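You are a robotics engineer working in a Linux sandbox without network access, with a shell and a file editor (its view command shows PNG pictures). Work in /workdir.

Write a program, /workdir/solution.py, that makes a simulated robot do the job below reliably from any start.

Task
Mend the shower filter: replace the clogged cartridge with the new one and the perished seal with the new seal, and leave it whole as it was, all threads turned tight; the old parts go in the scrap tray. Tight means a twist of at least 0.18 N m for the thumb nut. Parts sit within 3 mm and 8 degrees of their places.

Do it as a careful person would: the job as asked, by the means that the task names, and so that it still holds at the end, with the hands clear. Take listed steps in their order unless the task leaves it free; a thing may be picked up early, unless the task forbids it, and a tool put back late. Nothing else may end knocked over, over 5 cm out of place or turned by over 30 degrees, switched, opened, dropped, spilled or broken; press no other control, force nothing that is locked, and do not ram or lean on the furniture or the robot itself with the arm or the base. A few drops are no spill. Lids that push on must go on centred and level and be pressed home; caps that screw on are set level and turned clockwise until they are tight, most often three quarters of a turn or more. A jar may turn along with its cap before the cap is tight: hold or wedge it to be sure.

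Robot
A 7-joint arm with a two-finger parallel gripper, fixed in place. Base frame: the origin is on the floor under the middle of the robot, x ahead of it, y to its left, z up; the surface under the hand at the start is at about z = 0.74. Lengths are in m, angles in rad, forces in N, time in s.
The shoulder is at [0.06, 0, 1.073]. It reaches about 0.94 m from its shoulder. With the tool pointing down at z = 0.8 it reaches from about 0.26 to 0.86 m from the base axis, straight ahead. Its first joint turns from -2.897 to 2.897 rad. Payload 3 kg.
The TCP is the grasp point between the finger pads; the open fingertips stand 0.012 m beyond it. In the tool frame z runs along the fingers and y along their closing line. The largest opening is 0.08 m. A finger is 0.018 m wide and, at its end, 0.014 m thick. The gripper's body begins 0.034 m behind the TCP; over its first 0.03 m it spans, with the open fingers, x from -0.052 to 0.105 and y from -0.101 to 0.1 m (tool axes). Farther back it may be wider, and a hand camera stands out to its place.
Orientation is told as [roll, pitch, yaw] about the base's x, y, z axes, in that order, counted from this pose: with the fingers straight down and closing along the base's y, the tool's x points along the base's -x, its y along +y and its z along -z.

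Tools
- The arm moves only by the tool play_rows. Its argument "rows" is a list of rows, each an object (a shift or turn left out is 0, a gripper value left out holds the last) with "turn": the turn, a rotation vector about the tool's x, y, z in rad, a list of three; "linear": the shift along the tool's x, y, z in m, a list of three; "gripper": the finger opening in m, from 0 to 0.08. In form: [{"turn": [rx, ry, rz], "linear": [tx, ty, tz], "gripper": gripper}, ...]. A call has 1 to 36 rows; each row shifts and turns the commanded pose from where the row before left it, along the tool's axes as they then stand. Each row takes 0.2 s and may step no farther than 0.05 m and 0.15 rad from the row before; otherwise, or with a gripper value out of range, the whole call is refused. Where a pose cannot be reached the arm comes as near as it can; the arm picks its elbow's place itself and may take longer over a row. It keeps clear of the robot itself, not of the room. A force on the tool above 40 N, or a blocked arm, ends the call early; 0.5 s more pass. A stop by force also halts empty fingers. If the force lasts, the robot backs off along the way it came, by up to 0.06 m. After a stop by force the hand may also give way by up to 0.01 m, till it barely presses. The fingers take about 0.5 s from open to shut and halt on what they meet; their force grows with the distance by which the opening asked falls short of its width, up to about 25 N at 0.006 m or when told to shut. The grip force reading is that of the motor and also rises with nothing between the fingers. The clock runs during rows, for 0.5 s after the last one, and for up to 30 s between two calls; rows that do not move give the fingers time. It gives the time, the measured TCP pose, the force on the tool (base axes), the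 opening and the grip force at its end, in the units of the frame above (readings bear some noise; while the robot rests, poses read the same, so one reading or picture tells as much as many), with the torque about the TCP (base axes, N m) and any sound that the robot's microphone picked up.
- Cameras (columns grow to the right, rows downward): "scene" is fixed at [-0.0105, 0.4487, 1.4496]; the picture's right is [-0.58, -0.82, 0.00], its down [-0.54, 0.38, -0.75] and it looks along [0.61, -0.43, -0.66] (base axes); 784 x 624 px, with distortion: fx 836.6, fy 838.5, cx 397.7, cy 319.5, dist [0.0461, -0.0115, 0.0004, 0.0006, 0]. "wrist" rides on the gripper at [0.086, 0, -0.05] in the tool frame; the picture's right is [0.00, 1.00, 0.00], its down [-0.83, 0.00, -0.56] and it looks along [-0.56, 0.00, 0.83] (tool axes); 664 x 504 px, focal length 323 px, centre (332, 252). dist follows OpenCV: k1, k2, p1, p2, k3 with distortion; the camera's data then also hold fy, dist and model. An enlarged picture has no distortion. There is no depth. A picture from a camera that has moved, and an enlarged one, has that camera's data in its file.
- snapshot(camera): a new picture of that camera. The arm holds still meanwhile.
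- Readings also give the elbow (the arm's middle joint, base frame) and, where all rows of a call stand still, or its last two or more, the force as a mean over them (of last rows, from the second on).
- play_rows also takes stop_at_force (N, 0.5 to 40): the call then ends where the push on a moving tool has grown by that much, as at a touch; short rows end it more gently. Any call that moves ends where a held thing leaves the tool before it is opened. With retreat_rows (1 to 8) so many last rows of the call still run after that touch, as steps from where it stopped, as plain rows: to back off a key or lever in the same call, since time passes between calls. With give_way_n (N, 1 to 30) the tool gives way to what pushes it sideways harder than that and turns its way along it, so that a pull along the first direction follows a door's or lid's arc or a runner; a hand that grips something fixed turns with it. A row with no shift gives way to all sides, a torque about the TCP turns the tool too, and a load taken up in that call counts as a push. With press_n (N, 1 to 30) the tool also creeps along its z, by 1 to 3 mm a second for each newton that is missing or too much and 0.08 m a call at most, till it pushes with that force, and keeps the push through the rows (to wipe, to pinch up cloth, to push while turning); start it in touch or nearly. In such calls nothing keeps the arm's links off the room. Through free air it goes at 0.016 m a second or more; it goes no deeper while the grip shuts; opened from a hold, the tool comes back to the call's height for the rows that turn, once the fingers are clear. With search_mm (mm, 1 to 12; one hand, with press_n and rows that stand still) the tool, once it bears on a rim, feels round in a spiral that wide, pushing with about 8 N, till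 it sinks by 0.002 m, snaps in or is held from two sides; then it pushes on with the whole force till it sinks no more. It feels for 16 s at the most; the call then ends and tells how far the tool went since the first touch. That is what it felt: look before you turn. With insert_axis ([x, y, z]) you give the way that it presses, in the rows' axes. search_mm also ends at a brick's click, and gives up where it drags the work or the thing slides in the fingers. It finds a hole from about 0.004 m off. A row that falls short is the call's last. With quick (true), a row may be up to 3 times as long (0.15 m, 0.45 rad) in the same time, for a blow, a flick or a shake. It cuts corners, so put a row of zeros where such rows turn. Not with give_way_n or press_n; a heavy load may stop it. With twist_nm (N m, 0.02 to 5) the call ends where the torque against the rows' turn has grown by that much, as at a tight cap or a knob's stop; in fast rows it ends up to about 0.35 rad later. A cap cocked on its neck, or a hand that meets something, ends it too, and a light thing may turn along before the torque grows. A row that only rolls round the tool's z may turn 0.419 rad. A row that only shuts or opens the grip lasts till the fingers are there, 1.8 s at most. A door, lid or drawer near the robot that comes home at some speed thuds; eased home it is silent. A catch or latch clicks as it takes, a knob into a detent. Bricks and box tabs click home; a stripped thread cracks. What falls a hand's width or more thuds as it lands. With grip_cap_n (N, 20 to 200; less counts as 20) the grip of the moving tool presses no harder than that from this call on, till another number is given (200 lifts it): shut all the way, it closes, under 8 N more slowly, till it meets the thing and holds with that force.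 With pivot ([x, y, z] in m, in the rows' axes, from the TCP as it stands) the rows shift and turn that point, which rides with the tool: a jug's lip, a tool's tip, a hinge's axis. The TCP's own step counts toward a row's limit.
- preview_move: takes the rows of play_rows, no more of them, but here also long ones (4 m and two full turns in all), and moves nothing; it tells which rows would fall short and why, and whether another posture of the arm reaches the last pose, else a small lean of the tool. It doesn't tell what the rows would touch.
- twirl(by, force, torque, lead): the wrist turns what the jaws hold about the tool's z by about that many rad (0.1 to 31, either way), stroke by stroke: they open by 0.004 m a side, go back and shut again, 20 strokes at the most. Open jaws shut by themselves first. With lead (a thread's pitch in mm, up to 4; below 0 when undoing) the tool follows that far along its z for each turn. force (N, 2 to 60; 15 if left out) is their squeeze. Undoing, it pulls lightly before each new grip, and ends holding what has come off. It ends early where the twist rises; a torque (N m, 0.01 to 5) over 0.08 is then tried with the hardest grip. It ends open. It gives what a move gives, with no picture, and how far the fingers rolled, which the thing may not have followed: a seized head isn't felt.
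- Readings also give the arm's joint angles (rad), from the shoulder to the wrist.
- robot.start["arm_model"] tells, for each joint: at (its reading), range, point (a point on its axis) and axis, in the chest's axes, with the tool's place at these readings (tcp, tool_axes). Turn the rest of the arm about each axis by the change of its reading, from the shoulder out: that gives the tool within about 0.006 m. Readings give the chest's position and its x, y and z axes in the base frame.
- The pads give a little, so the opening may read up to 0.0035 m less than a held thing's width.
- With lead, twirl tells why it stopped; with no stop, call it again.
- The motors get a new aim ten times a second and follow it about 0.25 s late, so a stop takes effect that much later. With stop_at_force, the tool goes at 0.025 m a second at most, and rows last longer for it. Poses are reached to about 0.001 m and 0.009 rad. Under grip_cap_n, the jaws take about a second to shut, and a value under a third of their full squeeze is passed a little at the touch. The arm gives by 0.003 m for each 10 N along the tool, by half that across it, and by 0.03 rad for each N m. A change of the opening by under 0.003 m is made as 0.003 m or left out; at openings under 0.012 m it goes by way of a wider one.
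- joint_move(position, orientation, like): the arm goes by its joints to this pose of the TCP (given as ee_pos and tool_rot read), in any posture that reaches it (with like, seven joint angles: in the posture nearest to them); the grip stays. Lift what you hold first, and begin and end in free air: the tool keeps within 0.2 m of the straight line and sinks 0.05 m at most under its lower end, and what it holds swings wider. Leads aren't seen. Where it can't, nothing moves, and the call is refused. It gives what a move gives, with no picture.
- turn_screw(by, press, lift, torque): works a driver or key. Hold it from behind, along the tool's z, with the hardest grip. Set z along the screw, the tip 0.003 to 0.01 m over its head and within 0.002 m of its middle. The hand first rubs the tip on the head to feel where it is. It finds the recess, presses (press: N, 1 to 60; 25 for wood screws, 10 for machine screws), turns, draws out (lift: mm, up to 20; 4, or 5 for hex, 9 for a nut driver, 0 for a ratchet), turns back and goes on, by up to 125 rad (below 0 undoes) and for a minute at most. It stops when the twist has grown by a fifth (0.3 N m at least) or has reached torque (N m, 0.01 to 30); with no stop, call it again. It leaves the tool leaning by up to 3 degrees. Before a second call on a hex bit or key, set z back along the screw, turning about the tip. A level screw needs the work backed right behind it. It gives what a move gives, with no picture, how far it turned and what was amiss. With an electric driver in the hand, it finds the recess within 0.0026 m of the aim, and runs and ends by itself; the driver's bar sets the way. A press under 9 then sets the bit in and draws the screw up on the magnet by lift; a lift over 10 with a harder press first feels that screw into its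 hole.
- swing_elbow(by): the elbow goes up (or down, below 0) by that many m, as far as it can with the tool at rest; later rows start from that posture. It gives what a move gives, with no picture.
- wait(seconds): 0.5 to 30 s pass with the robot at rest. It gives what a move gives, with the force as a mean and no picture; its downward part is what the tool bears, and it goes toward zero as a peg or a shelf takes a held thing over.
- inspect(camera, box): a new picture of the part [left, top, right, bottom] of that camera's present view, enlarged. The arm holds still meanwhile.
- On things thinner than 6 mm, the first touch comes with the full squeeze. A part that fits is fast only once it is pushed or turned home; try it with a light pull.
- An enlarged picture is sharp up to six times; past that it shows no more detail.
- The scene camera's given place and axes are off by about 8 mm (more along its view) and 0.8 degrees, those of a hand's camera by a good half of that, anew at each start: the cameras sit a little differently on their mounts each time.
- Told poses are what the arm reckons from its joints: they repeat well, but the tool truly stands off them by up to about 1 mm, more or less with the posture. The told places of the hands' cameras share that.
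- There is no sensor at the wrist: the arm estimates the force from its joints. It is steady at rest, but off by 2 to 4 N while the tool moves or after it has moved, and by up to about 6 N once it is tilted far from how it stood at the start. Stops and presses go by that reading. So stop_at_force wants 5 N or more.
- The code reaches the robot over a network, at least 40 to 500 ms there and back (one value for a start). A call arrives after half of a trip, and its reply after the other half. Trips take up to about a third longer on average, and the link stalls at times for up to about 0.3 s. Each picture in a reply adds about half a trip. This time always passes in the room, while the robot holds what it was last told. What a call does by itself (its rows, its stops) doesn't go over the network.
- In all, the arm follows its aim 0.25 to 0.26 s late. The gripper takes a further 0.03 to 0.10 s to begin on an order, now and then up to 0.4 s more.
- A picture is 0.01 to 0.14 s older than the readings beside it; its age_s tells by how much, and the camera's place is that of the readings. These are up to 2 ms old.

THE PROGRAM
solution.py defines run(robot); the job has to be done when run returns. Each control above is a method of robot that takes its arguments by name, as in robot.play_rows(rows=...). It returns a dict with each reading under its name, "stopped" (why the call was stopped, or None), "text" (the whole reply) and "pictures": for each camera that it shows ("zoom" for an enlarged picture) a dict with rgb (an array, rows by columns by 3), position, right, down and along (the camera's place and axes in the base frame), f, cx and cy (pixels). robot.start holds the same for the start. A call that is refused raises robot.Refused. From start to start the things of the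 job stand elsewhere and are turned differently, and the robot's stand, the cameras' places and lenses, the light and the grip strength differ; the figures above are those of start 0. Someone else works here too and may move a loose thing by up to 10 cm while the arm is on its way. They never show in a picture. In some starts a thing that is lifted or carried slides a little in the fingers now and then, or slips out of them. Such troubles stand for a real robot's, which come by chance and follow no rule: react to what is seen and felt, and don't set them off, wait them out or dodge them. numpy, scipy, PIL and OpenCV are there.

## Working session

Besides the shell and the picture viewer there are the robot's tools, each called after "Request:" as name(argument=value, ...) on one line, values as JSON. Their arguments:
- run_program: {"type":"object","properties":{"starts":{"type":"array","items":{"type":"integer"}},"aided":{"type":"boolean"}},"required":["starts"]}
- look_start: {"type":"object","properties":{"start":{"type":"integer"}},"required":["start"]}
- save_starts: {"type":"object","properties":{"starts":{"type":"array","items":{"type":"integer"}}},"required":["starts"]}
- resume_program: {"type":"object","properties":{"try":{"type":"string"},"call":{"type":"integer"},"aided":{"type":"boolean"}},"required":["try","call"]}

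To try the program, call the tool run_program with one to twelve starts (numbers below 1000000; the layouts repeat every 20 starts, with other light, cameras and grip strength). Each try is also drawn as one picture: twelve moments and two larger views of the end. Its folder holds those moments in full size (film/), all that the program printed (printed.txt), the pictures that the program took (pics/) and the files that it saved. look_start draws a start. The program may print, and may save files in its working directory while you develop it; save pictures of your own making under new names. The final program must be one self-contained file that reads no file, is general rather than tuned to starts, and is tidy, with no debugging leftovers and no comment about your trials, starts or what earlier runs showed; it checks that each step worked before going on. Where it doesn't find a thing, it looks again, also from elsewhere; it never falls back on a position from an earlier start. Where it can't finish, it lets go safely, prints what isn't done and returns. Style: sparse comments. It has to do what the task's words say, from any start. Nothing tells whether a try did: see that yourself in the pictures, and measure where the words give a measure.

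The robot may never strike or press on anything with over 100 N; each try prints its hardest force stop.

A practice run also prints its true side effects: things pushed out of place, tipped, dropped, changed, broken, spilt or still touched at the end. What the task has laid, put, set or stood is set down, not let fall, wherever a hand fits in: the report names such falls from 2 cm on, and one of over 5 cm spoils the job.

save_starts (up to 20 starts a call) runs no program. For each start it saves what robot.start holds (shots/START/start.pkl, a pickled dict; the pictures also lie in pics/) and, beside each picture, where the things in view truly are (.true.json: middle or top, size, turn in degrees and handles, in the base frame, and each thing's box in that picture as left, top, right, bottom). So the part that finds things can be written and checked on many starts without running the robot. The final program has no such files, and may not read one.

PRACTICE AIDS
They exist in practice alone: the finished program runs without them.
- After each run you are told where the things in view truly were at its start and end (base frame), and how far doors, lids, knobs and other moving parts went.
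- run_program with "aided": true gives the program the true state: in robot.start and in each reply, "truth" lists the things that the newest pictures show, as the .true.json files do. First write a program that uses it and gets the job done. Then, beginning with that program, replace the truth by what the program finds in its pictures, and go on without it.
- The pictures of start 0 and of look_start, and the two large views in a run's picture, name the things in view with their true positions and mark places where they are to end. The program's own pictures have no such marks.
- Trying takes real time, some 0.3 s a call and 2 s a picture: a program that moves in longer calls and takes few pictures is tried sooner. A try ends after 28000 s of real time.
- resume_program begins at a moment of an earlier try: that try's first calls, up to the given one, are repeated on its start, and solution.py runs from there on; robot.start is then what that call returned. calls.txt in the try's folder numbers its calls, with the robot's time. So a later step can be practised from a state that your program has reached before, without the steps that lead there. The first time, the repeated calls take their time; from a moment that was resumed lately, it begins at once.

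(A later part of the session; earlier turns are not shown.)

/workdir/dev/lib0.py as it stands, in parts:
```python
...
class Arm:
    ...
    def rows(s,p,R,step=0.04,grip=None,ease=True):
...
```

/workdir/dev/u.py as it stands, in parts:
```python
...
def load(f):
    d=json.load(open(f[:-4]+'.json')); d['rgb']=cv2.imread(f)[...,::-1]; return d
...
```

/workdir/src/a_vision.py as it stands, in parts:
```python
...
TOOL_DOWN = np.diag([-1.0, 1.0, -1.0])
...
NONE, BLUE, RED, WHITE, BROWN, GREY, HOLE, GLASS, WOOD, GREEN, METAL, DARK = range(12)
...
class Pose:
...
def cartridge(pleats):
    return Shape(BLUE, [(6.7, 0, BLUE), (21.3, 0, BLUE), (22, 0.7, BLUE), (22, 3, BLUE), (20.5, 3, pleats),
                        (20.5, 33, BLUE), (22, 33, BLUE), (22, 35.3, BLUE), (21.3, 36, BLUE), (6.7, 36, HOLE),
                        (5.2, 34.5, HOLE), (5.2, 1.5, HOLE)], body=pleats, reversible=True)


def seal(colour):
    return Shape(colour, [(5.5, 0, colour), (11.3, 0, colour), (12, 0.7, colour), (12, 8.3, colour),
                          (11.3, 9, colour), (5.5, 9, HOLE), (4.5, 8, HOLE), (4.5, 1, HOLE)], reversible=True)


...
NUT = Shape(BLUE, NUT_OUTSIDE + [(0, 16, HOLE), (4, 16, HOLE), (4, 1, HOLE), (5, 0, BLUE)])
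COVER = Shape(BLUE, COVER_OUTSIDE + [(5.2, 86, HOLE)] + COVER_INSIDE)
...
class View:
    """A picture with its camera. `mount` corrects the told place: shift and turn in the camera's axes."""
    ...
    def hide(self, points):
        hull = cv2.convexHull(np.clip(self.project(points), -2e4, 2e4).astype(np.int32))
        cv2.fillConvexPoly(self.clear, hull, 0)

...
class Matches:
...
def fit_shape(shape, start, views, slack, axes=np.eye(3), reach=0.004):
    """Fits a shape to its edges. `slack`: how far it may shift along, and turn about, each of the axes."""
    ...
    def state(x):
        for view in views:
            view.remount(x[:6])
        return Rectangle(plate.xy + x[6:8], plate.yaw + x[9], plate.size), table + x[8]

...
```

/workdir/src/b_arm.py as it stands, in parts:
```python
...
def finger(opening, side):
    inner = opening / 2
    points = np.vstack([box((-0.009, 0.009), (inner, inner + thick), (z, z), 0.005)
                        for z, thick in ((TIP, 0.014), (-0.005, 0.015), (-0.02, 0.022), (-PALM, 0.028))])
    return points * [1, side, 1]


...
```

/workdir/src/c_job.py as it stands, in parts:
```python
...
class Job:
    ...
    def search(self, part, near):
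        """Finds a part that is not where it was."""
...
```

```bash
cd /workdir; cat > dev/inhand.py <<'EOF'
import re,sys,numpy as np
from scipy.spatial.transform import Rotation as R
np.set_printoptions(precision=1,suppress=True,sign='+',floatmode='fixed')
num=r'[-0-9.e]+'
def vec(s): return np.array([float(x) for x in re.findall(num,s)])
for run in sys.argv[1:]:
    offs=[];rows=[];part='nut';print(run)
    for l in open(f'/workdir/runs/{run}/log.txt'):
        m=re.search(r'#(\d+) .* p=(\[.*?\]) r=(\[.*?\])',l)
        if m:
            n,p,r=int(m[1]),vec(m[2]),vec(m[3])
            if n>600: break
        m=re.search(r'> (?:bring|pick)\((.*?),',l)
        if m: part=m[1]
        m=re.search(r'check_plate.*R\((\[.*?\]).*TRUE (\[.*?\])',l)
        if m and abs(vec(m[2])[2]-.817)<.002: offs.append(vec(m[2])[:2]-vec(m[1]))
        m=re.search(r'check_grasp.*in_hand P\((\[.*?\]) ax(\[.*?\]) s(.*?)\).*TRUE (\[.*?\]).*tilt(\d+).*@(\d+)',l)
        if m and int(m[6])>n: rows.append((n,part,p,r,vec(m[1]),vec(m[2]),m[3],vec(m[4]),m[5]))
    o=np.r_[np.median(offs,0),0]; print('offset',o*1e3)
    for n,part,p,r,c,ax,s,t,tilt in rows[:30]:
        rot=R.from_euler('xyz',r).as_matrix()@np.diag([-1,1,-1])
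        print(n,part[:9].ljust(9),'yaw%+.1f'%r[2],'fit',c*1e3,'true',(t-o-p)@rot*1e3,'ax%+.2f'%ax[0],s,'tilt',tilt)
EOF
python3 dev/inhand.py 028_start1 028_start2 028_start4 | awk '!/^[0-9]+ / || $1<262 || 1' | grep -v '^\(2[7-9][0-9]\|[3-5][0-9][0-9]\) thumb.*true.*[0-9][0-9]\.[0-9] .*XX' | head -75
```

```text
028_start1
offset [+1.5 +0.9 +0.0]
79 thumb nut yaw+0.2 fit [-0.9 +0.0 +3.7] true [+1.3 -0.1 +3.2] ax+0.07 0.85 tilt 0
94 perished  yaw+0.3 fit [+0.0 -0.0 +8.2] true [+1.0 -0.7 +8.2] ax-0.00 0.78 tilt 0
96 perished  yaw+0.6 fit [+0.0 -0.0 +9.2] true [+0.2 -0.3 +8.9] ax+0.03 0.91 tilt 1
110 cover     yaw+0.3 fit [ +0.3  -0.1 +36.2] true [ +1.3  -0.3 +36.7] ax+0.00 0.52 tilt 0
112 cover     yaw+0.6 fit [ +0.3  +0.1 +35.3] true [ +0.3  -0.3 +35.6] ax+0.00 0.70 tilt 0
127 clogged c yaw+0.3 fit [ +0.8  +0.1 +17.8] true [ +1.5  -0.5 +18.0] ax+0.01 0.84 tilt 0
129 clogged c yaw+0.6 fit [ +0.8  +0.7 +17.0] true [ +1.4  +0.7 +17.5] ax+0.01 0.84 tilt 1
143 new cartr yaw+0.0 fit [ +0.5  -0.5 +17.7] true [ +0.8  -0.7 +17.9] ax+0.01 0.81 tilt 0
145 new cartr yaw+0.6 fit [ +0.5  -0.4 +17.6] true [ +1.2  -0.5 +17.5] ax+0.01 0.81 tilt 1
166 cover     yaw+0.6 fit [ -0.2  +0.3 +36.7] true [ +0.3  +0.2 +37.5] ax+0.00 0.72 tilt 0
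168 cover     yaw+0.6 fit [ -0.2  +0.8 +37.1] true [ +0.7  +0.3 +37.2] ax+0.01 0.54 tilt 0
189 new seal  yaw-1.1 fit [+0.2 -0.9 +8.7] true [+0.5 -1.7 +8.4] ax-0.00 1.00 tilt 0
191 new seal  yaw+0.6 fit [+0.2 +0.2 +9.2] true [+1.6 +0.1 +8.9] ax+0.02 1.00 tilt 0
235 thumb nut yaw+0.2 fit [-0.1 -0.1 +3.4] true [-0.3 -0.2 +3.9] ax+0.00 0.97 tilt 0
237 thumb nut yaw-3.1 fit [-0.1 +0.8 +2.1] true [-2.6 +1.3 +3.7] ax-0.04 0.80 tilt 0
246 thumb nut yaw-3.1 fit [-0.1 +0.5 +2.6] true [-3.2 +0.6 +3.8] ax-0.04 0.86 tilt 2
255 thumb nut yaw-3.1 fit [-0.1 +0.6 +2.1] true [-3.1 +0.6 +3.4] ax-0.04 0.83 tilt 2
286 thumb nut yaw-3.1 fit [-0.1 +0.8 +2.6] true [-3.6 +1.2 +4.3] ax-0.07 0.62 tilt 1
028_start2
offset [-1.1 -0.6 +0.0]
84 thumb nut yaw+0.3 fit [+0.4 -0.4 +1.1] true [-1.5 +0.1 +2.5] ax-0.04 0.93 tilt 0
99 perished  yaw+0.2 fit [-0.4 -0.2 +8.6] true [-0.4 +0.2 +8.9] ax+0.01 0.85 tilt 0
101 perished  yaw+0.5 fit [+3.1 -0.8 +8.8] true [-0.8 -1.1 +9.3] ax+0.18 0.55 tilt 1
115 cover     yaw+0.2 fit [ +0.1  -0.3 +37.6] true [ +0.9  -0.7 +37.2] ax+0.01 0.62 tilt 1
117 cover     yaw+0.1 fit [ +0.1  -0.3 +37.0] true [ +0.5  -0.2 +37.4] ax+0.00 0.75 tilt 1
132 clogged c yaw+0.2 fit [ -0.4  -0.6 +17.5] true [ -0.2  -0.2 +17.0] ax+0.00 0.84 tilt 0
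134 clogged c yaw+0.5 fit [ -0.4  -0.9 +18.5] true [ -1.0  -0.4 +18.3] ax+0.01 0.86 tilt 0
148 new cartr yaw-0.1 fit [ +0.4  -0.2 +18.0] true [ +0.8  -0.4 +17.8] ax+0.01 0.84 tilt 0
150 new cartr yaw+0.5 fit [ +0.4  -0.8 +18.8] true [ +0.9  -1.1 +18.3] ax+0.01 0.82 tilt 0
169 cover     yaw+0.1 fit [ +0.2  +0.2 +36.7] true [ +0.4  -0.0 +36.6] ax+0.01 0.73 tilt 1
171 cover     yaw+0.5 fit [ +0.2  -0.3 +37.0] true [ +1.2  -0.3 +36.8] ax+0.00 0.59 tilt 1
192 new seal  yaw+1.0 fit [+1.0 -1.6 +8.8] true [+0.3 -0.9 +8.9] ax-0.02 0.95 tilt 0
194 new seal  yaw+0.5 fit [+1.0 -0.9 +8.0] true [-0.0 -0.5 +9.2] ax-0.03 0.85 tilt 0
227 thumb nut yaw+0.3 fit [+0.2 -0.8 +2.3] true [-0.3 -0.1 +2.3] ax+0.00 1.00 tilt 0
229 thumb nut yaw+3.0 fit [ +2.0  +0.2 +10.3] true [+2.1 -0.2 +9.7] ax+0.04 0.83 tilt 0
028_start4
offset [-1.3 +0.2 +0.0]
77 thumb nut yaw+0.1 fit [+0.8 +0.6 +1.9] true [-1.0 -0.4 +3.5] ax-0.03 0.95 tilt 0
92 perished  yaw+0.2 fit [-0.1 -0.1 +8.9] true [-0.8 -0.2 +9.3] ax-0.01 0.93 tilt 0
94 perished  yaw+0.6 fit [-0.1 -0.3 +9.3] true [ +0.1  -1.3 +10.2] ax-0.01 0.65 tilt 0
108 cover     yaw+0.2 fit [ +0.4  -0.2 +36.7] true [ +0.5  -0.6 +37.2] ax+0.00 0.63 tilt 1
110 cover     yaw+0.5 fit [ +0.4  -0.6 +36.4] true [ +1.7  -1.2 +36.5] ax+0.01 0.67 tilt 0
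125 clogged c yaw+0.2 fit [ -0.5  +0.6 +17.2] true [ -0.6  -0.5 +17.2] ax+0.01 0.88 tilt 0
127 clogged c yaw+0.7 fit [ -0.5  -0.3 +17.2] true [ +0.2  -1.3 +17.8] ax+0.02 0.78 tilt 1
141 new cartr yaw-0.1 fit [ -0.4  +0.7 +17.3] true [ -0.5  -0.2 +17.7] ax+0.02 0.81 tilt 0
143 new cartr yaw+0.5 fit [ -0.4  -0.3 +17.1] true [ -0.6  -0.5 +17.3] ax+0.01 0.86 tilt 0
190 cover     yaw+0.4 fit [ -0.4  -0.3 +37.4] true [ +0.0  -0.7 +38.0] ax+0.01 0.75 tilt 0
192 cover     yaw+0.5 fit [ -1.1  -0.1 +37.4] true [ -0.7  -0.7 +37.4] ax+0.01 0.67 tilt 0
213 new seal  yaw-1.2 fit [+0.6 +1.7 +9.1] true [ +0.1  +1.1 +10.3] ax-0.01 1.00 tilt 0
215 new seal  yaw+0.5 fit [+0.6 +0.2 +8.0] true [-1.2 -0.6 +9.8] ax-0.03 0.85 tilt 0
246 thumb nut yaw+0.1 fit [+0.0 +0.6 +3.3] true [-1.2 +0.3 +4.1] ax-0.01 1.00 tilt 0
248 thumb nut yaw+3.0 fit [+1.7 -0.1 +8.1] true [+1.7 +0.5 +8.8] ax+0.01 0.77 tilt 1
```

```bash
cd /workdir; cat > dev/ih2.py <<'EOF'
from u import *
import re,pickle
num=r'[-0-9.e]+'
def vec(s): return np.array([float(x) for x in re.findall(num,s)])
SH={'thumb nut':NUT,'cover':COVER,'perished seal':seal(GREY),'new seal':seal(RED),'clogged cartridge':cartridge(BROWN),'new cartridge':cartridge(WHITE)}
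def dataset(run,upto=265):
    d=f'/workdir/runs/{run}'; st=pickle.load(open(d+'/state.pkl','rb'))
    files=[f for f in sorted(glob.glob(d+'/pics/*.png'),key=lambda f:int(f.split('/')[-1].split('_')[0])) if '/000_' not in f]
    k=0;offs=[];rows=[];part='thumb nut';fs={}
    for l in open(d+'/log.txt'):
        m=re.search(r'#(\d+) (snapshot|inspect)',l)
        if m and k<len(files): fs[int(m[1])]=files[k];k+=1;last=int(m[1])
        m=re.search(r'#(\d+) .* p=(\[.*?\]) r=(\[.*?\]).* o=([0-9.]+)',l)
        if m:
            n,p,r,o=int(m[1]),vec(m[2]),vec(m[3]),float(m[4])
            if n>upto: break
        m=re.search(r'> (?:bring|pick)\((.*?),',l)
        if m: part=m[1]
        m=re.search(r'check_plate.*R\((\[.*?\]).*TRUE (\[.*?\])',l)
        if m and abs(vec(m[2])[2]-.817)<.002: offs.append(vec(m[2])[:2]-vec(m[1]))
        m=re.search(r'check_grasp.*in_hand P\((\[.*?\]) ax(\[.*?\]) s(.*?)\).*TRUE (\[.*?\]).*tilt(\d+).*@(\d+)',l)
        if m and int(m[6])>n: rows.append(dict(n=last,part=part,p=p,r=r,o=o,fit=vec(m[1]),ax=vec(m[2]),t=vec(m[4]),tilt=int(m[5]),f=fs[last],run=run))
    off=np.r_[np.mean(offs,0),0.74-st['level']]
    for q in rows:
        q['rot']=Rotation.from_euler('xyz',q['r']).as_matrix()@TOOL_DOWN
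        q['true']=(q['t']-off-q['p'])@q['rot']
        v=View(load(q['f']),st['mount'])
        for side in (-1,1): v.hide((finger(q['o'],side)*[1.15,1,1.1])@q['rot'].T+q['p'])
        q['view']=v; q['shape']=SH[q['part']]
    return rows
if __name__=='__main__':
    np.set_printoptions(precision=1,suppress=True,sign='+',floatmode='fixed')
    rows=[q for r in sys.argv[1:] for q in dataset(r)]
    res={}
    for q in rows:
        start=Pose(q['p']+q['rot']@(q['fit']*[0,1,1]),-q['rot'][:,2]); out=[]
        for sl in ([0.003,0.0005,0.003,0.01,1e-5,0],[0.003,0.0005,0.003,0.01,0.02,0],[0.003,0.0005,0.003,0.01,0.1,0]):
            f=fit_shape(q['shape'],start,[q['view']],np.array(sl),q['rot'])
            e=((f.centre-q['p'])@q['rot']-q['true'])*1e3
            out.append([e[0],e[2],(f.axis@q['rot'])[0]*100,f.score*10])
        res.setdefault(q['part'],[]).append(np.r_[np.ravel(out),(q['fit']-q['true'])[[0,2]]*1e3])
    for k,v in res.items():
        v=np.array(v); print(k,len(v)); print(' mean',v.mean(0)); print(' sd  ',v.std(0))
    print(np.array(res['thumb nut']))
EOF
cd dev; python3 ih2.py 028_start1 028_start2 028_start3 028_start4
```

```text
thumb nut 13
 mean [+0.6 -0.6 +0.0 +9.4 +0.3 -0.4 +1.4 +9.5 +0.2 -0.4 +1.8 +9.4 +0.8 -0.7]
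 sd   [+0.6 +0.2 +0.0 +0.7 +0.6 +0.2 +0.5 +0.7 +0.6 +0.2 +0.7 +0.7 +1.6 +0.7]
perished seal 8
 mean [+1.2 -1.0 +0.0 +7.4 +0.9 -0.8 +0.6 +7.3 +0.5 -0.5 +1.8 +7.4 +0.3 -0.4]
 sd   [+3.7 +1.8 +0.0 +1.6 +3.2 +1.4 +1.4 +1.6 +2.3 +0.8 +4.2 +1.6 +1.4 +0.3]
cover 16
 mean [-0.3 -0.3 +0.0 +6.3 -0.9 -0.2 +0.7 +7.1 -0.9 -0.2 +0.7 +7.1 -0.5 -0.3]
 sd   [+0.5 +0.3 +0.0 +0.6 +0.5 +0.3 +0.3 +0.5 +0.5 +0.3 +0.3 +0.5 +0.4 +0.3]
clogged cartridge 8
 mean [-0.3 -0.3 +0.0 +8.0 -0.4 -0.2 +0.8 +8.5 -0.4 -0.2 +0.8 +8.4 -0.2 -0.3]
 sd   [+0.3 +0.4 +0.0 +0.5 +0.3 +0.4 +0.3 +0.1 +0.3 +0.4 +0.3 +0.1 +0.5 +0.3]
new cartridge 8
 mean [-0.1 -0.3 +0.0 +8.1 -0.2 -0.3 +0.8 +8.3 -0.2 -0.3 +0.8 +8.3 -0.1 -0.3]
 sd   [+0.3 +0.3 +0.0 +0.5 +0.3 +0.3 +0.3 +0.2 +0.3 +0.3 +0.3 +0.2 +0.3 +0.4]
new seal 8
 mean [ -0.7  +0.1  +0.0 +10.0  -1.8  +0.9  +2.6  +9.9  -2.4  +1.3  +4.2  +9.9  +0.4  -0.6]
 sd   [+0.2 +0.3 +0.0 +0.1 +0.4 +0.5 +0.6 +0.1 +0.6 +0.6 +1.1 +0.1 +0.9 +0.7]
[[ -0.2  -0.9  +0.0  +9.7  -0.5  -0.7  +1.5 +10.0  -0.5  -0.7  +1.8 +10.0  -2.2  +0.4]
 [ +0.1  -0.5  +0.0  +9.7  -0.1  -0.3  +1.3 +10.0  -0.2  -0.3  +1.7 +10.0  +0.2  -0.6]
 [ +1.0  -0.8  +0.0  +9.1  +0.8  -0.6  +1.1  +9.5  +0.8  -0.6  +1.4  +9.5  +2.4  -1.7]
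 [ +1.9  -0.5  +0.0  +9.4  +1.7  -0.4  +0.8  +9.4  +1.7  -0.4  +0.9  +9.4  +3.0  -1.3]
 [ +1.4  -0.4  +0.0  +9.2  +1.2  -0.3  +0.7  +9.0  +1.1  -0.2  +1.0  +9.2  +2.9  -1.4]
 [ +0.4  -0.8  +0.0 +10.0  +0.3  -0.7  +0.8 +10.0  +0.3  -0.7  +1.0  +9.8  +1.9  -1.7]
 [ +0.4  -0.3  +0.0 +10.0  +0.2  -0.1  +1.3  +9.8  +0.1  -0.0  +1.9  +9.8  +0.5  -0.3]
 [ +0.7  -0.4  +0.0  +8.1  +0.2  +0.0  +2.5  +8.5  +0.1  +0.1  +3.5  +8.3  -0.1  +0.3]
 [ +0.1  -0.9  +0.0  +9.8  -0.2  -0.7  +2.2 +10.0  -0.3  -0.6  +2.7 +10.0  -0.1  -0.8]
 [ -0.1  -0.7  +0.0  +8.7  -0.3  -0.5  +1.9  +9.2  -0.4  -0.5  +2.6  +9.2  -1.8  +0.4]
 [ +0.7  -0.7  +0.0 +10.0  +0.4  -0.6  +1.1 +10.0  +0.4  -0.5  +1.4 +10.0  +1.8  -1.4]
 [ +0.7  -0.4  +0.0 +10.0  +0.4  -0.2  +1.3 +10.0  +0.4  -0.1  +1.6 +10.0  +1.1  -0.6]
 [ +0.2  -0.6  +0.0  +8.0  +0.0  -0.4  +1.4  +7.8  -0.1  -0.3  +2.2  +7.6  +0.1  -0.5]]
```

```bash
cd /workdir && ls && cat mk.sh && wc -l src/*.py && cat src/a_vision.py
```

```text
dev
mk.sh
pics
runs
shots
solution.py
src
start0
#!/bin/sh
# mk.sh | mk.sh final | mk.sh RUN_DIR CALL [LAST_STEP]
cd /workdir; cat src/a_vision.py src/b_arm.py src/c_job.py > solution.py
[ "$1" = final ] || cat src/z_dev.py >> solution.py
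[ -n "$2" ] && echo "_RESUME = ($2, '$(base64 -w0 runs/$1/ck_$2.bin)', ${3:-99})" >> solution.py
python3 -m pyflakes solution.py 2>/dev/null; python3 -c "import ast;ast.parse(open('solution.py').read())"
  478 src/a_vision.py
  323 src/b_arm.py
  682 src/c_job.py
  157 src/z_dev.py
 1640 total
"""Mends the shower filter: swaps its cartridge and seal, and screws it together again."""
from dataclasses import dataclass
from functools import cached_property
from itertools import product

import cv2
import numpy as np
from scipy.optimize import least_squares
from scipy.spatial.transform import Rotation

MM = 1e-3
UP = np.array([0.0, 0.0, 1.0])
TOOL_DOWN = np.diag([-1.0, 1.0, -1.0])
TIP = 0.012
PALM = 0.034
PITCH = 1.25 * MM

# Heights above the table and sizes of the fixtures.
PLATE_TOP, PORT_TOP, BLOCK_TOP, ROD_TOP, WHOLE_MIDDLE = 0.010, 0.046, 0.089, 0.154, 0.103
TRAY_FLOOR, TRAY_RIM, SCRAP_RIM = 0.004, 0.011, 0.028
PLATE_SIZE, TRAY_SIZE, SCRAP_SIZE = (0.15, 0.10), (0.16, 0.11), (0.156, 0.116)

NONE, BLUE, RED, WHITE, BROWN, GREY, HOLE, GLASS, WOOD, GREEN, METAL, DARK = range(12)


def unit(v):
    return v / np.maximum(np.linalg.norm(v, axis=-1, keepdims=True), 1e-12)


def turn(vector):
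    return Rotation.from_rotvec(vector).as_matrix()


def at(xy, z):
    return np.array([xy[0], xy[1], z], float)


def heading(angle):
    return np.array([np.cos(angle), np.sin(angle), 0.0])


def angle_between(a, b):
    return float(np.arccos(np.clip(np.dot(a, b), -1, 1)))


def apart(a, b):
    return float(np.hypot(a[0] - b[0], a[1] - b[1]))


def frame(axis):
    x = unit(np.cross([0, 1, 0] if abs(axis[1]) < 0.9 else [1, 0, 0], axis))
    return np.column_stack([x, np.cross(axis, x), axis])


def sample(image, uv):
    uv = np.clip(uv, -9, 9999).astype(np.float32)
    return cv2.remap(image, uv[..., 0], uv[..., 1], cv2.INTER_LINEAR)


def disc(radius):
    return cv2.getStructuringElement(cv2.MORPH_ELLIPSE, (2 * int(radius) + 1,) * 2)


@dataclass
class Pose:
    centre: np.ndarray
    axis: np.ndarray
    score: float = 0.0


class Shape:
    """A solid of revolution. Outline: (radius, height, colour up to the next point), in mm."""

    def __init__(self, colour, outline, body=None, reversible=False):
        self.colour, self.body, self.reversible = colour, body, reversible
        points = np.array([p[:2] for p in outline]) * MM
        self.radius, self.height = points.max(axis=0)
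        self.points = points - [0, self.height / 2]
        self.labels = [p[2] for p in outline]
        self.size = float(np.hypot(self.radius, self.height / 2))

    def tilt(self, axis):
        return float(np.arccos(np.clip(abs(axis[2]) if self.reversible else axis[2], -1, 1)))

    def half_height(self, axis):
        """How far the centre lies above the lowest point."""
        side = np.sqrt(max(0.0, 1 - axis[2] ** 2))
        return float(np.max(self.points[:, 0] * side - self.points[:, 1] * axis[2]))

    def cast(self, pose, origin, rays):
        """The colour that each ray meets first."""
        axes = frame(pose.axis)
        o, d = (origin - pose.centre) @ axes, rays @ axes
        dd, od = d[..., 0] ** 2 + d[..., 1] ** 2, o[0] * d[..., 0] + o[1] * d[..., 1]
        oo, dz = o[0] ** 2 + o[1] ** 2, d[..., 2]
        nearest, seen = np.full(dz.shape, np.inf), np.zeros(dz.shape, int)
        with np.errstate(all='ignore'):
            for (r0, z0), (r1, z1), label in zip(self.points, np.roll(self.points, -1, 0), self.labels):
                if z0 == z1:
                    t = (z0 - o[2]) / dz
                    hits = [(t, (np.sqrt(oo + 2 * t * od + t * t * dd) - r0) / (r1 - r0))]
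                else:
                    k = (r1 - r0) / (z1 - z0)
                    r = r0 + k * (o[2] - z0)
                    a, b = dd - (k * dz) ** 2, od - r * k * dz
                    root = np.sqrt(b * b - a * (oo - r * r))
                    hits = [(t, (o[2] + t * dz - z0) / (z1 - z0)) for t in ((-b - root) / a, (root - b) / a)]
                for t, share in hits:
                    first = (t > 0) & (t < nearest) & (share >= 0) & (share <= 1)
                    nearest[first], seen[first] = t[first], label
        return seen

    def edges(self, pose, view):
        """Points on the border of the shape's main colour, with their outward normals in the picture."""
        axes = frame(pose.axis)
        eye = (view.origin - pose.centre) @ axes
        points, tangents = [], []
        for (r0, z0), (r1, z1) in zip(self.points, np.roll(self.points, -1, 0)):
            if r0 < 10 * MM:
                continue
            a = np.linspace(0, 2 * np.pi, int(r0 / MM * 5), endpoint=False)
            points.append(np.column_stack([r0 * np.cos(a), r0 * np.sin(a), np.full(len(a), z0)]))
            tangents.append(np.column_stack([-np.sin(a), np.cos(a), 0 * a]))
            if r0 == r1 and np.hypot(*eye[:2]) > r0:
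                z = np.linspace(z0, z1, int(abs(z1 - z0) / MM) + 2)[1:-1]
                for side in (-1, 1):
                    a = np.arctan2(eye[1], eye[0]) + side * np.arccos(r0 / np.hypot(*eye[:2]))
                    points.append(r0 * heading(a) + np.outer(z, UP))
                    tangents.append(np.tile(UP, (len(z), 1)))
        points = np.vstack(points) @ axes.T + pose.centre
        uv, normals = view.normals(points, np.vstack(tangents) @ axes.T)
        a, b = (self.cast(pose, view.origin, view.rays(uv + s * normals)) for s in (-0.03, 0.03))
        keep = ((a == self.colour) != (b == self.colour)) & (a != HOLE) & (b != HOLE) & view.sees(uv)
        normals[b == self.colour] *= -1
        return points[keep], normals[keep]


def cartridge(pleats):
    return Shape(BLUE, [(6.7, 0, BLUE), (21.3, 0, BLUE), (22, 0.7, BLUE), (22, 3, BLUE), (20.5, 3, pleats),
                        (20.5, 33, BLUE), (22, 33, BLUE), (22, 35.3, BLUE), (21.3, 36, BLUE), (6.7, 36, HOLE),
                        (5.2, 34.5, HOLE), (5.2, 1.5, HOLE)], body=pleats, reversible=True)


def seal(colour):
    return Shape(colour, [(5.5, 0, colour), (11.3, 0, colour), (12, 0.7, colour), (12, 8.3, colour),
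                          (11.3, 9, colour), (5.5, 9, HOLE), (4.5, 8, HOLE), (4.5, 1, HOLE)], reversible=True)


NUT_OUTSIDE = [(15, 0, BLUE), (15.7, 0.7, BLUE), (15.7, 15.5, BLUE), (15.2, 16, BLUE), (15.2, 19, BLUE),
               (13.2, 21, BLUE), (0, 21, BLUE)]
COVER_OUTSIDE = [(26, 0, BLUE), (29, 0, BLUE), (29, 5, GLASS), (28.6, 5, GLASS), (28.6, 83, BLUE), (29, 83, BLUE),
                 (29, 85.3, BLUE), (28.3, 86, BLUE)]
COVER_INSIDE = [(5.2, 83, BLUE), (26, 83, GLASS), (26, 5, BLUE)]
NUT = Shape(BLUE, NUT_OUTSIDE + [(0, 16, HOLE), (4, 16, HOLE), (4, 1, HOLE), (5, 0, BLUE)])
COVER = Shape(BLUE, COVER_OUTSIDE + [(5.2, 86, HOLE)] + COVER_INSIDE)
WHOLE = Shape(BLUE, COVER_OUTSIDE + [(12, 86, HOLE), (12, 95, BLUE)] + [(r, z + 95, c) for r, z, c in NUT_OUTSIDE]
              + [(0, 83, BLUE)] + COVER_INSIDE)


@dataclass
class Rectangle:
    xy: np.ndarray
    yaw: float
    size: tuple

    def local(self, points):
        return (np.asarray(points)[..., :2] - self.xy) @ turn(self.yaw * UP)[:2, :2]

    def world(self, points):
        return np.asarray(points) @ turn(self.yaw * UP)[:2, :2].T + self.xy

    def inset(self, points):
        """How far the points lie inside."""
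        return np.min(np.array(self.size) / 2 - np.abs(self.local(points)), axis=-1)


def plate_edges(plate, table, view):
    """Points on the outline of the filter's base plate, with their outward normals in the picture."""
    points, tangents, outward = [], [], []
    for side in range(4):
        out, along = heading(plate.yaw + side * np.pi / 2), heading(plate.yaw + (side + 1) * np.pi / 2)
        reach, length = plate.size[side % 2] / 2 - 0.2 * MM, plate.size[1 - side % 2] / 2 - 8 * MM
        faces_camera = (view.origin[:2] - plate.xy) @ out[:2] > reach
        steps = np.linspace(-length, length, int(length / MM / 2))
        points.append(at(plate.xy, table + (0.0058 if faces_camera else PLATE_TOP)) + reach * out
                      + np.outer(steps, along))
        tangents.append(np.tile(along, (len(steps), 1)))
        outward.append(np.tile(out, (len(steps), 1)))
    points = np.vstack(points)
    uv, normals = view.normals(points, np.vstack(tangents))
    normals *= np.sign(np.sum((view.project(points + MM * np.vstack(outward)) - uv) * normals, 1))[:, None]
    hidden = WHOLE.cast(Pose(at(plate.xy, table + WHOLE_MIDDLE), UP), view.origin, view.rays(uv)) != NONE
    keep = view.sees(uv) & ~hidden
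    return points[keep], normals[keep]


class View:
    """A picture with its camera. `mount` corrects the told place: shift and turn in the camera's axes."""

    def __init__(self, picture, mount=np.zeros(6)):
        self.rgb = np.ascontiguousarray(picture['rgb'][..., :3]).astype(np.float32)
        axes = np.column_stack([picture[k] for k in ('right', 'down', 'along')])
        self.told = np.array(picture['position'], float), Rotation.from_matrix(axes).as_matrix()
        self.focal = np.array([picture['f'], picture.get('fy', picture['f'])], float)
        self.middle = np.array([picture['cx'], picture['cy']], float) - 0.5
        self.dist = np.array(picture.get('dist', np.zeros(5)), float)
        self.clear = np.zeros(self.rgb.shape[:2], np.float32)
        self.clear[2:-2, 2:-2] = 1
        self.maps = {}
        self.remount(mount)

    def remount(self, mount):
        position, axes = self.told
        self.origin, self.axes = position + axes @ mount[:3], axes @ turn(mount[3:])

    def distort(self, xy):
        k1, k2, p1, p2, k3 = self.dist
        x, y = xy[..., 0], xy[..., 1]
        rr = np.minimum(x * x + y * y, 2.0)
        gain = 1 + rr * (k1 + rr * (k2 + rr * k3))
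        return np.stack([x * gain + 2 * p1 * x * y + p2 * (rr + 2 * x * x),
                         y * gain + 2 * p2 * x * y + p1 * (rr + 2 * y * y)], -1)

    def project(self, points):
        c = (points - self.origin) @ self.axes
        xy = c[..., :2] / np.maximum(c[..., 2:], 1e-4)
        return (self.distort(xy) if self.dist.any() else xy) * self.focal + self.middle

    def rays(self, uv):
        xy = seen = (uv - self.middle) / self.focal
        for _ in range(6 if self.dist.any() else 0):
            xy = xy + seen - self.distort(xy)
        return np.concatenate([xy, np.ones(xy.shape[:-1] + (1,))], -1) @ self.axes.T

    def on_level(self, uv, z):
        rays = self.rays(np.asarray(uv, float))
        return self.origin + rays * (z - self.origin[2]) / np.minimum(rays[..., 2:], -1e-3)

    def scale(self, point):
        """Pixels per metre at a point."""
        return self.focal[0] / max((point - self.origin) @ self.axes[:, 2], 0.02)

    def normals(self, points, tangents):
        uv = self.project(points)
        along = unit(self.project(points + 1e-5 * tangents) - uv)
        return uv, along[:, ::-1] * [1, -1]

    def sees(self, uv):
        return sample(self.clear, np.reshape(uv, (-1, 1, 2)))[:, 0] > 0.99

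    def hide(self, points):
        hull = cv2.convexHull(np.clip(self.project(points), -2e4, 2e4).astype(np.int32))
        cv2.fillConvexPoly(self.clear, hull, 0)

    @cached_property
    def hsv(self):
        return cv2.split(cv2.cvtColor(cv2.GaussianBlur(self.rgb, (0, 0), 0.7), cv2.COLOR_RGB2HSV))

    @cached_property
    def light(self):
        """The brightness of the table top."""
        hue, sat, val = self.hsv
        wood = (hue > 18) & (hue < 52) & (sat > 0.2) & (sat < 0.65) & (val > 90)
        return float(np.median(val[wood])) if wood.mean() > 0.03 else 190.0

    def mask(self, colour):
        if colour not in self.maps:
            hue, sat, val = self.hsv
            shade = val / self.light
            tests = {
                BLUE: lambda: (hue > 200) & (hue < 250) & (sat > 0.36) & (sat * val > 30),
                RED: lambda: ((hue < 14) | (hue > 340)) & (sat > 0.5) & (sat * val > 25),
                GREEN: lambda: (hue > 80) & (hue < 165) & (sat > 0.3),
                WOOD: lambda: (hue > 18) & (hue < 52) & (sat > 0.2) & (sat < 0.72) & (shade > 0.5),
                BROWN: lambda: ((hue < 32) | (hue > 330)) & (sat > 0.4) & (shade < 0.65),
                WHITE: lambda: (sat < 0.33) & (shade > 0.2),
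                GREY: lambda: (sat < 0.24) & (shade > 0.25) & (shade < 1.0) & ((hue < 190) | (sat < 0.1)),
                METAL: lambda: (sat < 0.2) & (shade > 0.42),
                DARK: lambda: (sat < 0.4) & (shade < 0.65) & ((hue > 170) | (sat < 0.15)),
            }
            self.maps[colour] = tests[colour]().astype(np.float32)
        return self.maps[colour]

    def contrast(self, colour):
        """An image that is brighter inside things of this colour than around them."""
        if colour == GREY:
            return 100 * cv2.GaussianBlur(self.mask(GREY), (0, 0), 1)
        return self.rgb @ np.array({BLUE: (-1, 0, 1), RED: (1, -1.6, 0.3)}[colour], np.float32)

    def match(self, image, points, normals, reach):
        """For each point, the nearby place along its normal where the image falls most steeply."""
        uv = self.project(points)
        steps = np.arange(-int(reach) - 2, int(reach) + 2.1, 0.5)
        line = uv[:, None] + steps[:, None] * normals[:, None]
        profile = sum(sample(image, line + s * normals[:, None, ::-1] * [1, -1]) for s in (-1, 0, 1)) / 3
        fall = profile[:, :-4] + profile[:, 1:-3] - profile[:, 3:-1] - profile[:, 4:]
        steps = steps[2:-2]
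        best = np.argmax(fall * (1 - 0.5 * (steps / (reach + 1)) ** 2), axis=1)
        inner, rows = np.clip(best, 1, len(steps) - 2), np.arange(len(uv))
        a, b, c = (fall[rows, inner + i] for i in (-1, 0, 1))
        offset = steps[inner] + 0.5 * np.clip(0.5 * (c - a) / np.maximum(2 * b - a - c, 1e-3), -1, 1)
        found = uv + offset[:, None] * normals
        return found, (b > 16) & (best == inner) & self.sees(found)


def solve(residuals, guess, prior):
    """Robust least squares over changes whose expected sizes are `prior`."""
    def cost(x):
        r = residuals(x * prior)
        return np.concatenate([np.sign(r) * np.sqrt(np.log1p(r * r)), x])
    return least_squares(cost, guess / prior, max_nfev=12).x * prior


class Matches:
    """Model points paired with the edges that a view shows near them."""

    def __init__(self, view, colour, points, normals, centre, reach):
        scale = view.scale(centre)
        self.view, self.total = view, len(points)
        self.noise = max(0.6, 0.15 * MM * scale, 0.3 * reach * scale)
        uv, good = np.zeros((0, 2)), np.zeros(0, bool)
        if self.total:
            uv, good = view.match(view.contrast(colour), points, normals, max(2, reach * scale))
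        self.points, self.normals, self.uv = points[good], normals[good], uv[good]

    def errors(self, points):
        return np.sum((self.view.project(points) - self.uv) * self.normals, 1) / self.noise


NARROWING = (1, 0.6, 0.35, 0.2, 0.15)


def fit_shape(shape, start, views, slack, axes=np.eye(3), reach=0.004):
    """Fits a shape to its edges. `slack`: how far it may shift along, and turn about, each of the axes."""
    prior, change = np.maximum(slack, 1e-9), np.zeros(6)

    def moved(x):
        return start.centre + axes @ x[:3], turn(axes @ x[3:])

    for share in NARROWING:
        centre, spin = moved(change)
        pose = Pose(centre, spin @ start.axis)
        found = [Matches(v, shape.colour, *shape.edges(pose, v), centre, share * reach) for v in views]
        if sum(len(m.points) for m in found) < 12:
            return Pose(start.centre, start.axis)
        offsets = [(m.points - centre) @ spin for m in found]

        def residuals(x):
            c, s = moved(x)
            return np.concatenate([m.errors(p @ s.T + c) for m, p in zip(found, offsets)])
        change = solve(residuals, change, prior)
    centre, spin = moved(change)
    return Pose(centre, spin @ start.axis, np.sum(np.abs(residuals(change)) < 2) / sum(m.total for m in found))


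def fit_plate(plate, table, view, reach=0.005):
    """The plate fitted to its edges, and the share of its outline that agrees."""
    for share in NARROWING:
        centre = at(plate.xy, table)
        found = Matches(view, BLUE, *plate_edges(plate, table, view), centre, share * reach)
        if len(found.points) < 30:
            return plate, 0.0

        def residuals(x):
            return found.errors((found.points - centre) @ turn(x[2] * UP).T + centre + at(x, 0))
        change = solve(residuals, np.zeros(3), np.array([0.01, 0.01, 0.1]))
        plate = Rectangle(plate.xy + change[:2], plate.yaw + change[2], plate.size)
    return plate, np.sum(np.abs(residuals(change)) < 2) / found.total


def calibrate(views, plate, table, table_slack):
    """Fits the hand camera's mount together with the whole filter, which all the views show."""
    prior, x = np.array([0.004] * 3 + [0.008] * 3 + [0.02, 0.02, table_slack, 0.1]), np.zeros(10)

    def state(x):
        for view in views:
            view.remount(x[:6])
        return Rectangle(plate.xy + x[6:8], plate.yaw + x[9], plate.size), table + x[8]

    for reach in (0.012, 0.009, 0.006, 0.004, 0.002, 0.001, 0.001):
        now, level = state(x)
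        foot, whole = at(now.xy, level), Pose(at(now.xy, level + WHOLE_MIDDLE), UP)
        found = [Matches(v, BLUE, *WHOLE.edges(whole, v), whole.centre, reach) for v in views]
        found += [Matches(v, BLUE, *plate_edges(now, level, v), foot, reach) for v in views]

        def residuals(x):
            new, height = state(x)
            spin = turn((new.yaw - now.yaw) * UP)
            return np.concatenate([m.errors((m.points - foot) @ spin.T + at(new.xy, height)) for m in found])
        x = solve(residuals, x, prior)
    return x[:6], *state(x)


def slide_shape(shape, pose, view, reach):
    """Slides a shape over its level to where the view's colours agree with it best."""
    scale = view.scale(pose.centre)
    step = max(shape.size * scale / 22, 0.5)
    inner, extra = 34, int(min(reach * scale / step, 150))
    line = step * np.arange(-inner - extra, inner + extra + 1)
    middle = view.project(pose.centre)
    grid = middle + np.stack(np.meshgrid(line, line), -1)
    labels = shape.cast(pose, view.origin, view.rays(grid[extra:len(line) - extra, extra:len(line) - extra]))
    clear = sample(view.clear, grid)

    def share(image, region):
        region = region.astype(np.float32)
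        seen = cv2.matchTemplate(clear, region, cv2.TM_CCORR)
        total = cv2.matchTemplate(sample(image, grid) * clear, region, cv2.TM_CCORR)
        return total / np.maximum(seen, 0.6 * region.sum() + 1e-3)

    main = (labels == shape.colour).astype(np.uint8)
    halo = (cv2.dilate(main, disc(5)) > cv2.dilate(main, disc(1))) & (labels != HOLE)
    score = share(view.mask(shape.colour), main) - share(view.mask(shape.colour), halo)
    if shape.body and np.sum(labels == shape.body) > 40:
        score -= 0.5 * (1 - share(view.mask(shape.body), labels == shape.body))
    row, column = np.unravel_index(np.argmax(score), score.shape)
    centre = view.on_level(middle + step * (np.array([column, row]) - extra), pose.centre[2])
    return Pose(centre, pose.axis, float(score[row, column]))


def blobs(view, colour, z, least=25e-6):
    """Where patches of a colour would be if they lay at the given height."""
    _, _, stats, middles = cv2.connectedComponentsWithStats((view.mask(colour) * view.clear).astype(np.uint8))
    places = view.on_level(middles[1:], z)
    return [p for p, area in zip(places, stats[1:, cv2.CC_STAT_AREA]) if area > max(8, least * view.scale(p) ** 2)]


def hole_contrast(shape, pose, view):
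    """How much darker the middle of the end that faces the camera is than the ring around it."""
    end = pose.axis * np.sign((view.origin - pose.centre) @ pose.axis)
    a = np.linspace(0, 2 * np.pi, 24, endpoint=False)
    ring = np.column_stack([np.cos(a), np.sin(a), 0 * a]) @ frame(end).T
    middle, around = (np.median(sample(view.hsv[2], view.project(pose.centre + end * shape.height / 2 + r * ring)[None]))
                      for r in (2.5 * MM, 9 * MM))
    return float(1 - middle / max(around, 1))


def find_rectangle(views, size, z, colours, near, reach):
    """The best rectangle of these colours, with wood around it, at a height and near a place."""
    step, border = 0.0025, 0.018
    inner = int((np.hypot(*size) / 2 + border) / step) + 2
    extra = int(reach / step)
    line = step * np.arange(-inner - extra, inner + extra + 1)
    grid = np.stack(np.meshgrid(line, line), -1)
    points = np.dstack([grid + near[:2], np.full(grid.shape[:2], z)])
    seen = inside = wood = 0
    for view in views:
        uv = view.project(points)
        seen = seen + sample(view.clear, uv)
        inside = inside + sample(np.max([view.mask(c) for c in colours], axis=0) * view.clear, uv)
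        wood = wood + sample(view.mask(WOOD) * view.clear, uv)
    inside, wood = inside / np.maximum(seen, 1), wood / np.maximum(seen, 1)
    best = -1, None
    for yaw in np.radians(np.arange(0, 180, 3)):
        inset = Rectangle(np.zeros(2), yaw, size).inset(grid[extra:len(line) - extra, extra:len(line) - extra])
        body, halo = inset > 0, (inset <= 0) & (inset > -border)
        edge = body & (inset < border)
        kernel = (0.5 * body / body.sum() + 0.5 * edge / edge.sum() - halo / halo.sum()).astype(np.float32)
        score = cv2.matchTemplate(inside - 0.5 * wood, kernel, cv2.TM_CCORR) / 1.5
        row, column = np.unravel_index(np.argmax(score), score.shape)
        if score[row, column] > best[0]:
            best = score[row, column], Rectangle(near[:2] + step * (np.array([column, row]) - extra), yaw, size)
    return best[1], float(best[0])


def find_filter(views, table):
    """The base plate under the assembled filter, or None."""
    best, centre = 0.25, None
    for spot in (p for view in views for p in blobs(view, BLUE, table + 0.135, 2e-4) if 0.3 < np.hypot(*p[:2]) < 0.9):
        fits = [slide_shape(WHOLE, Pose(at(spot, table + WHOLE_MIDDLE), UP), view, 0.04) for view in views]
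        fits = sorted(fits, key=lambda fit: fit.score)[-2:]
        score = np.mean([fit.score for fit in fits]) - 5 * apart(fits[0].centre, fits[1].centre)
        if score > best:
            best, centre = score, (fits[0].centre + fits[1].centre) / 2
    if centre is None:
        return None
    return Rectangle(centre[:2], find_rectangle(views, PLATE_SIZE, table + PLATE_TOP, [DARK], centre, 0.01)[0].yaw,
                     PLATE_SIZE)
```

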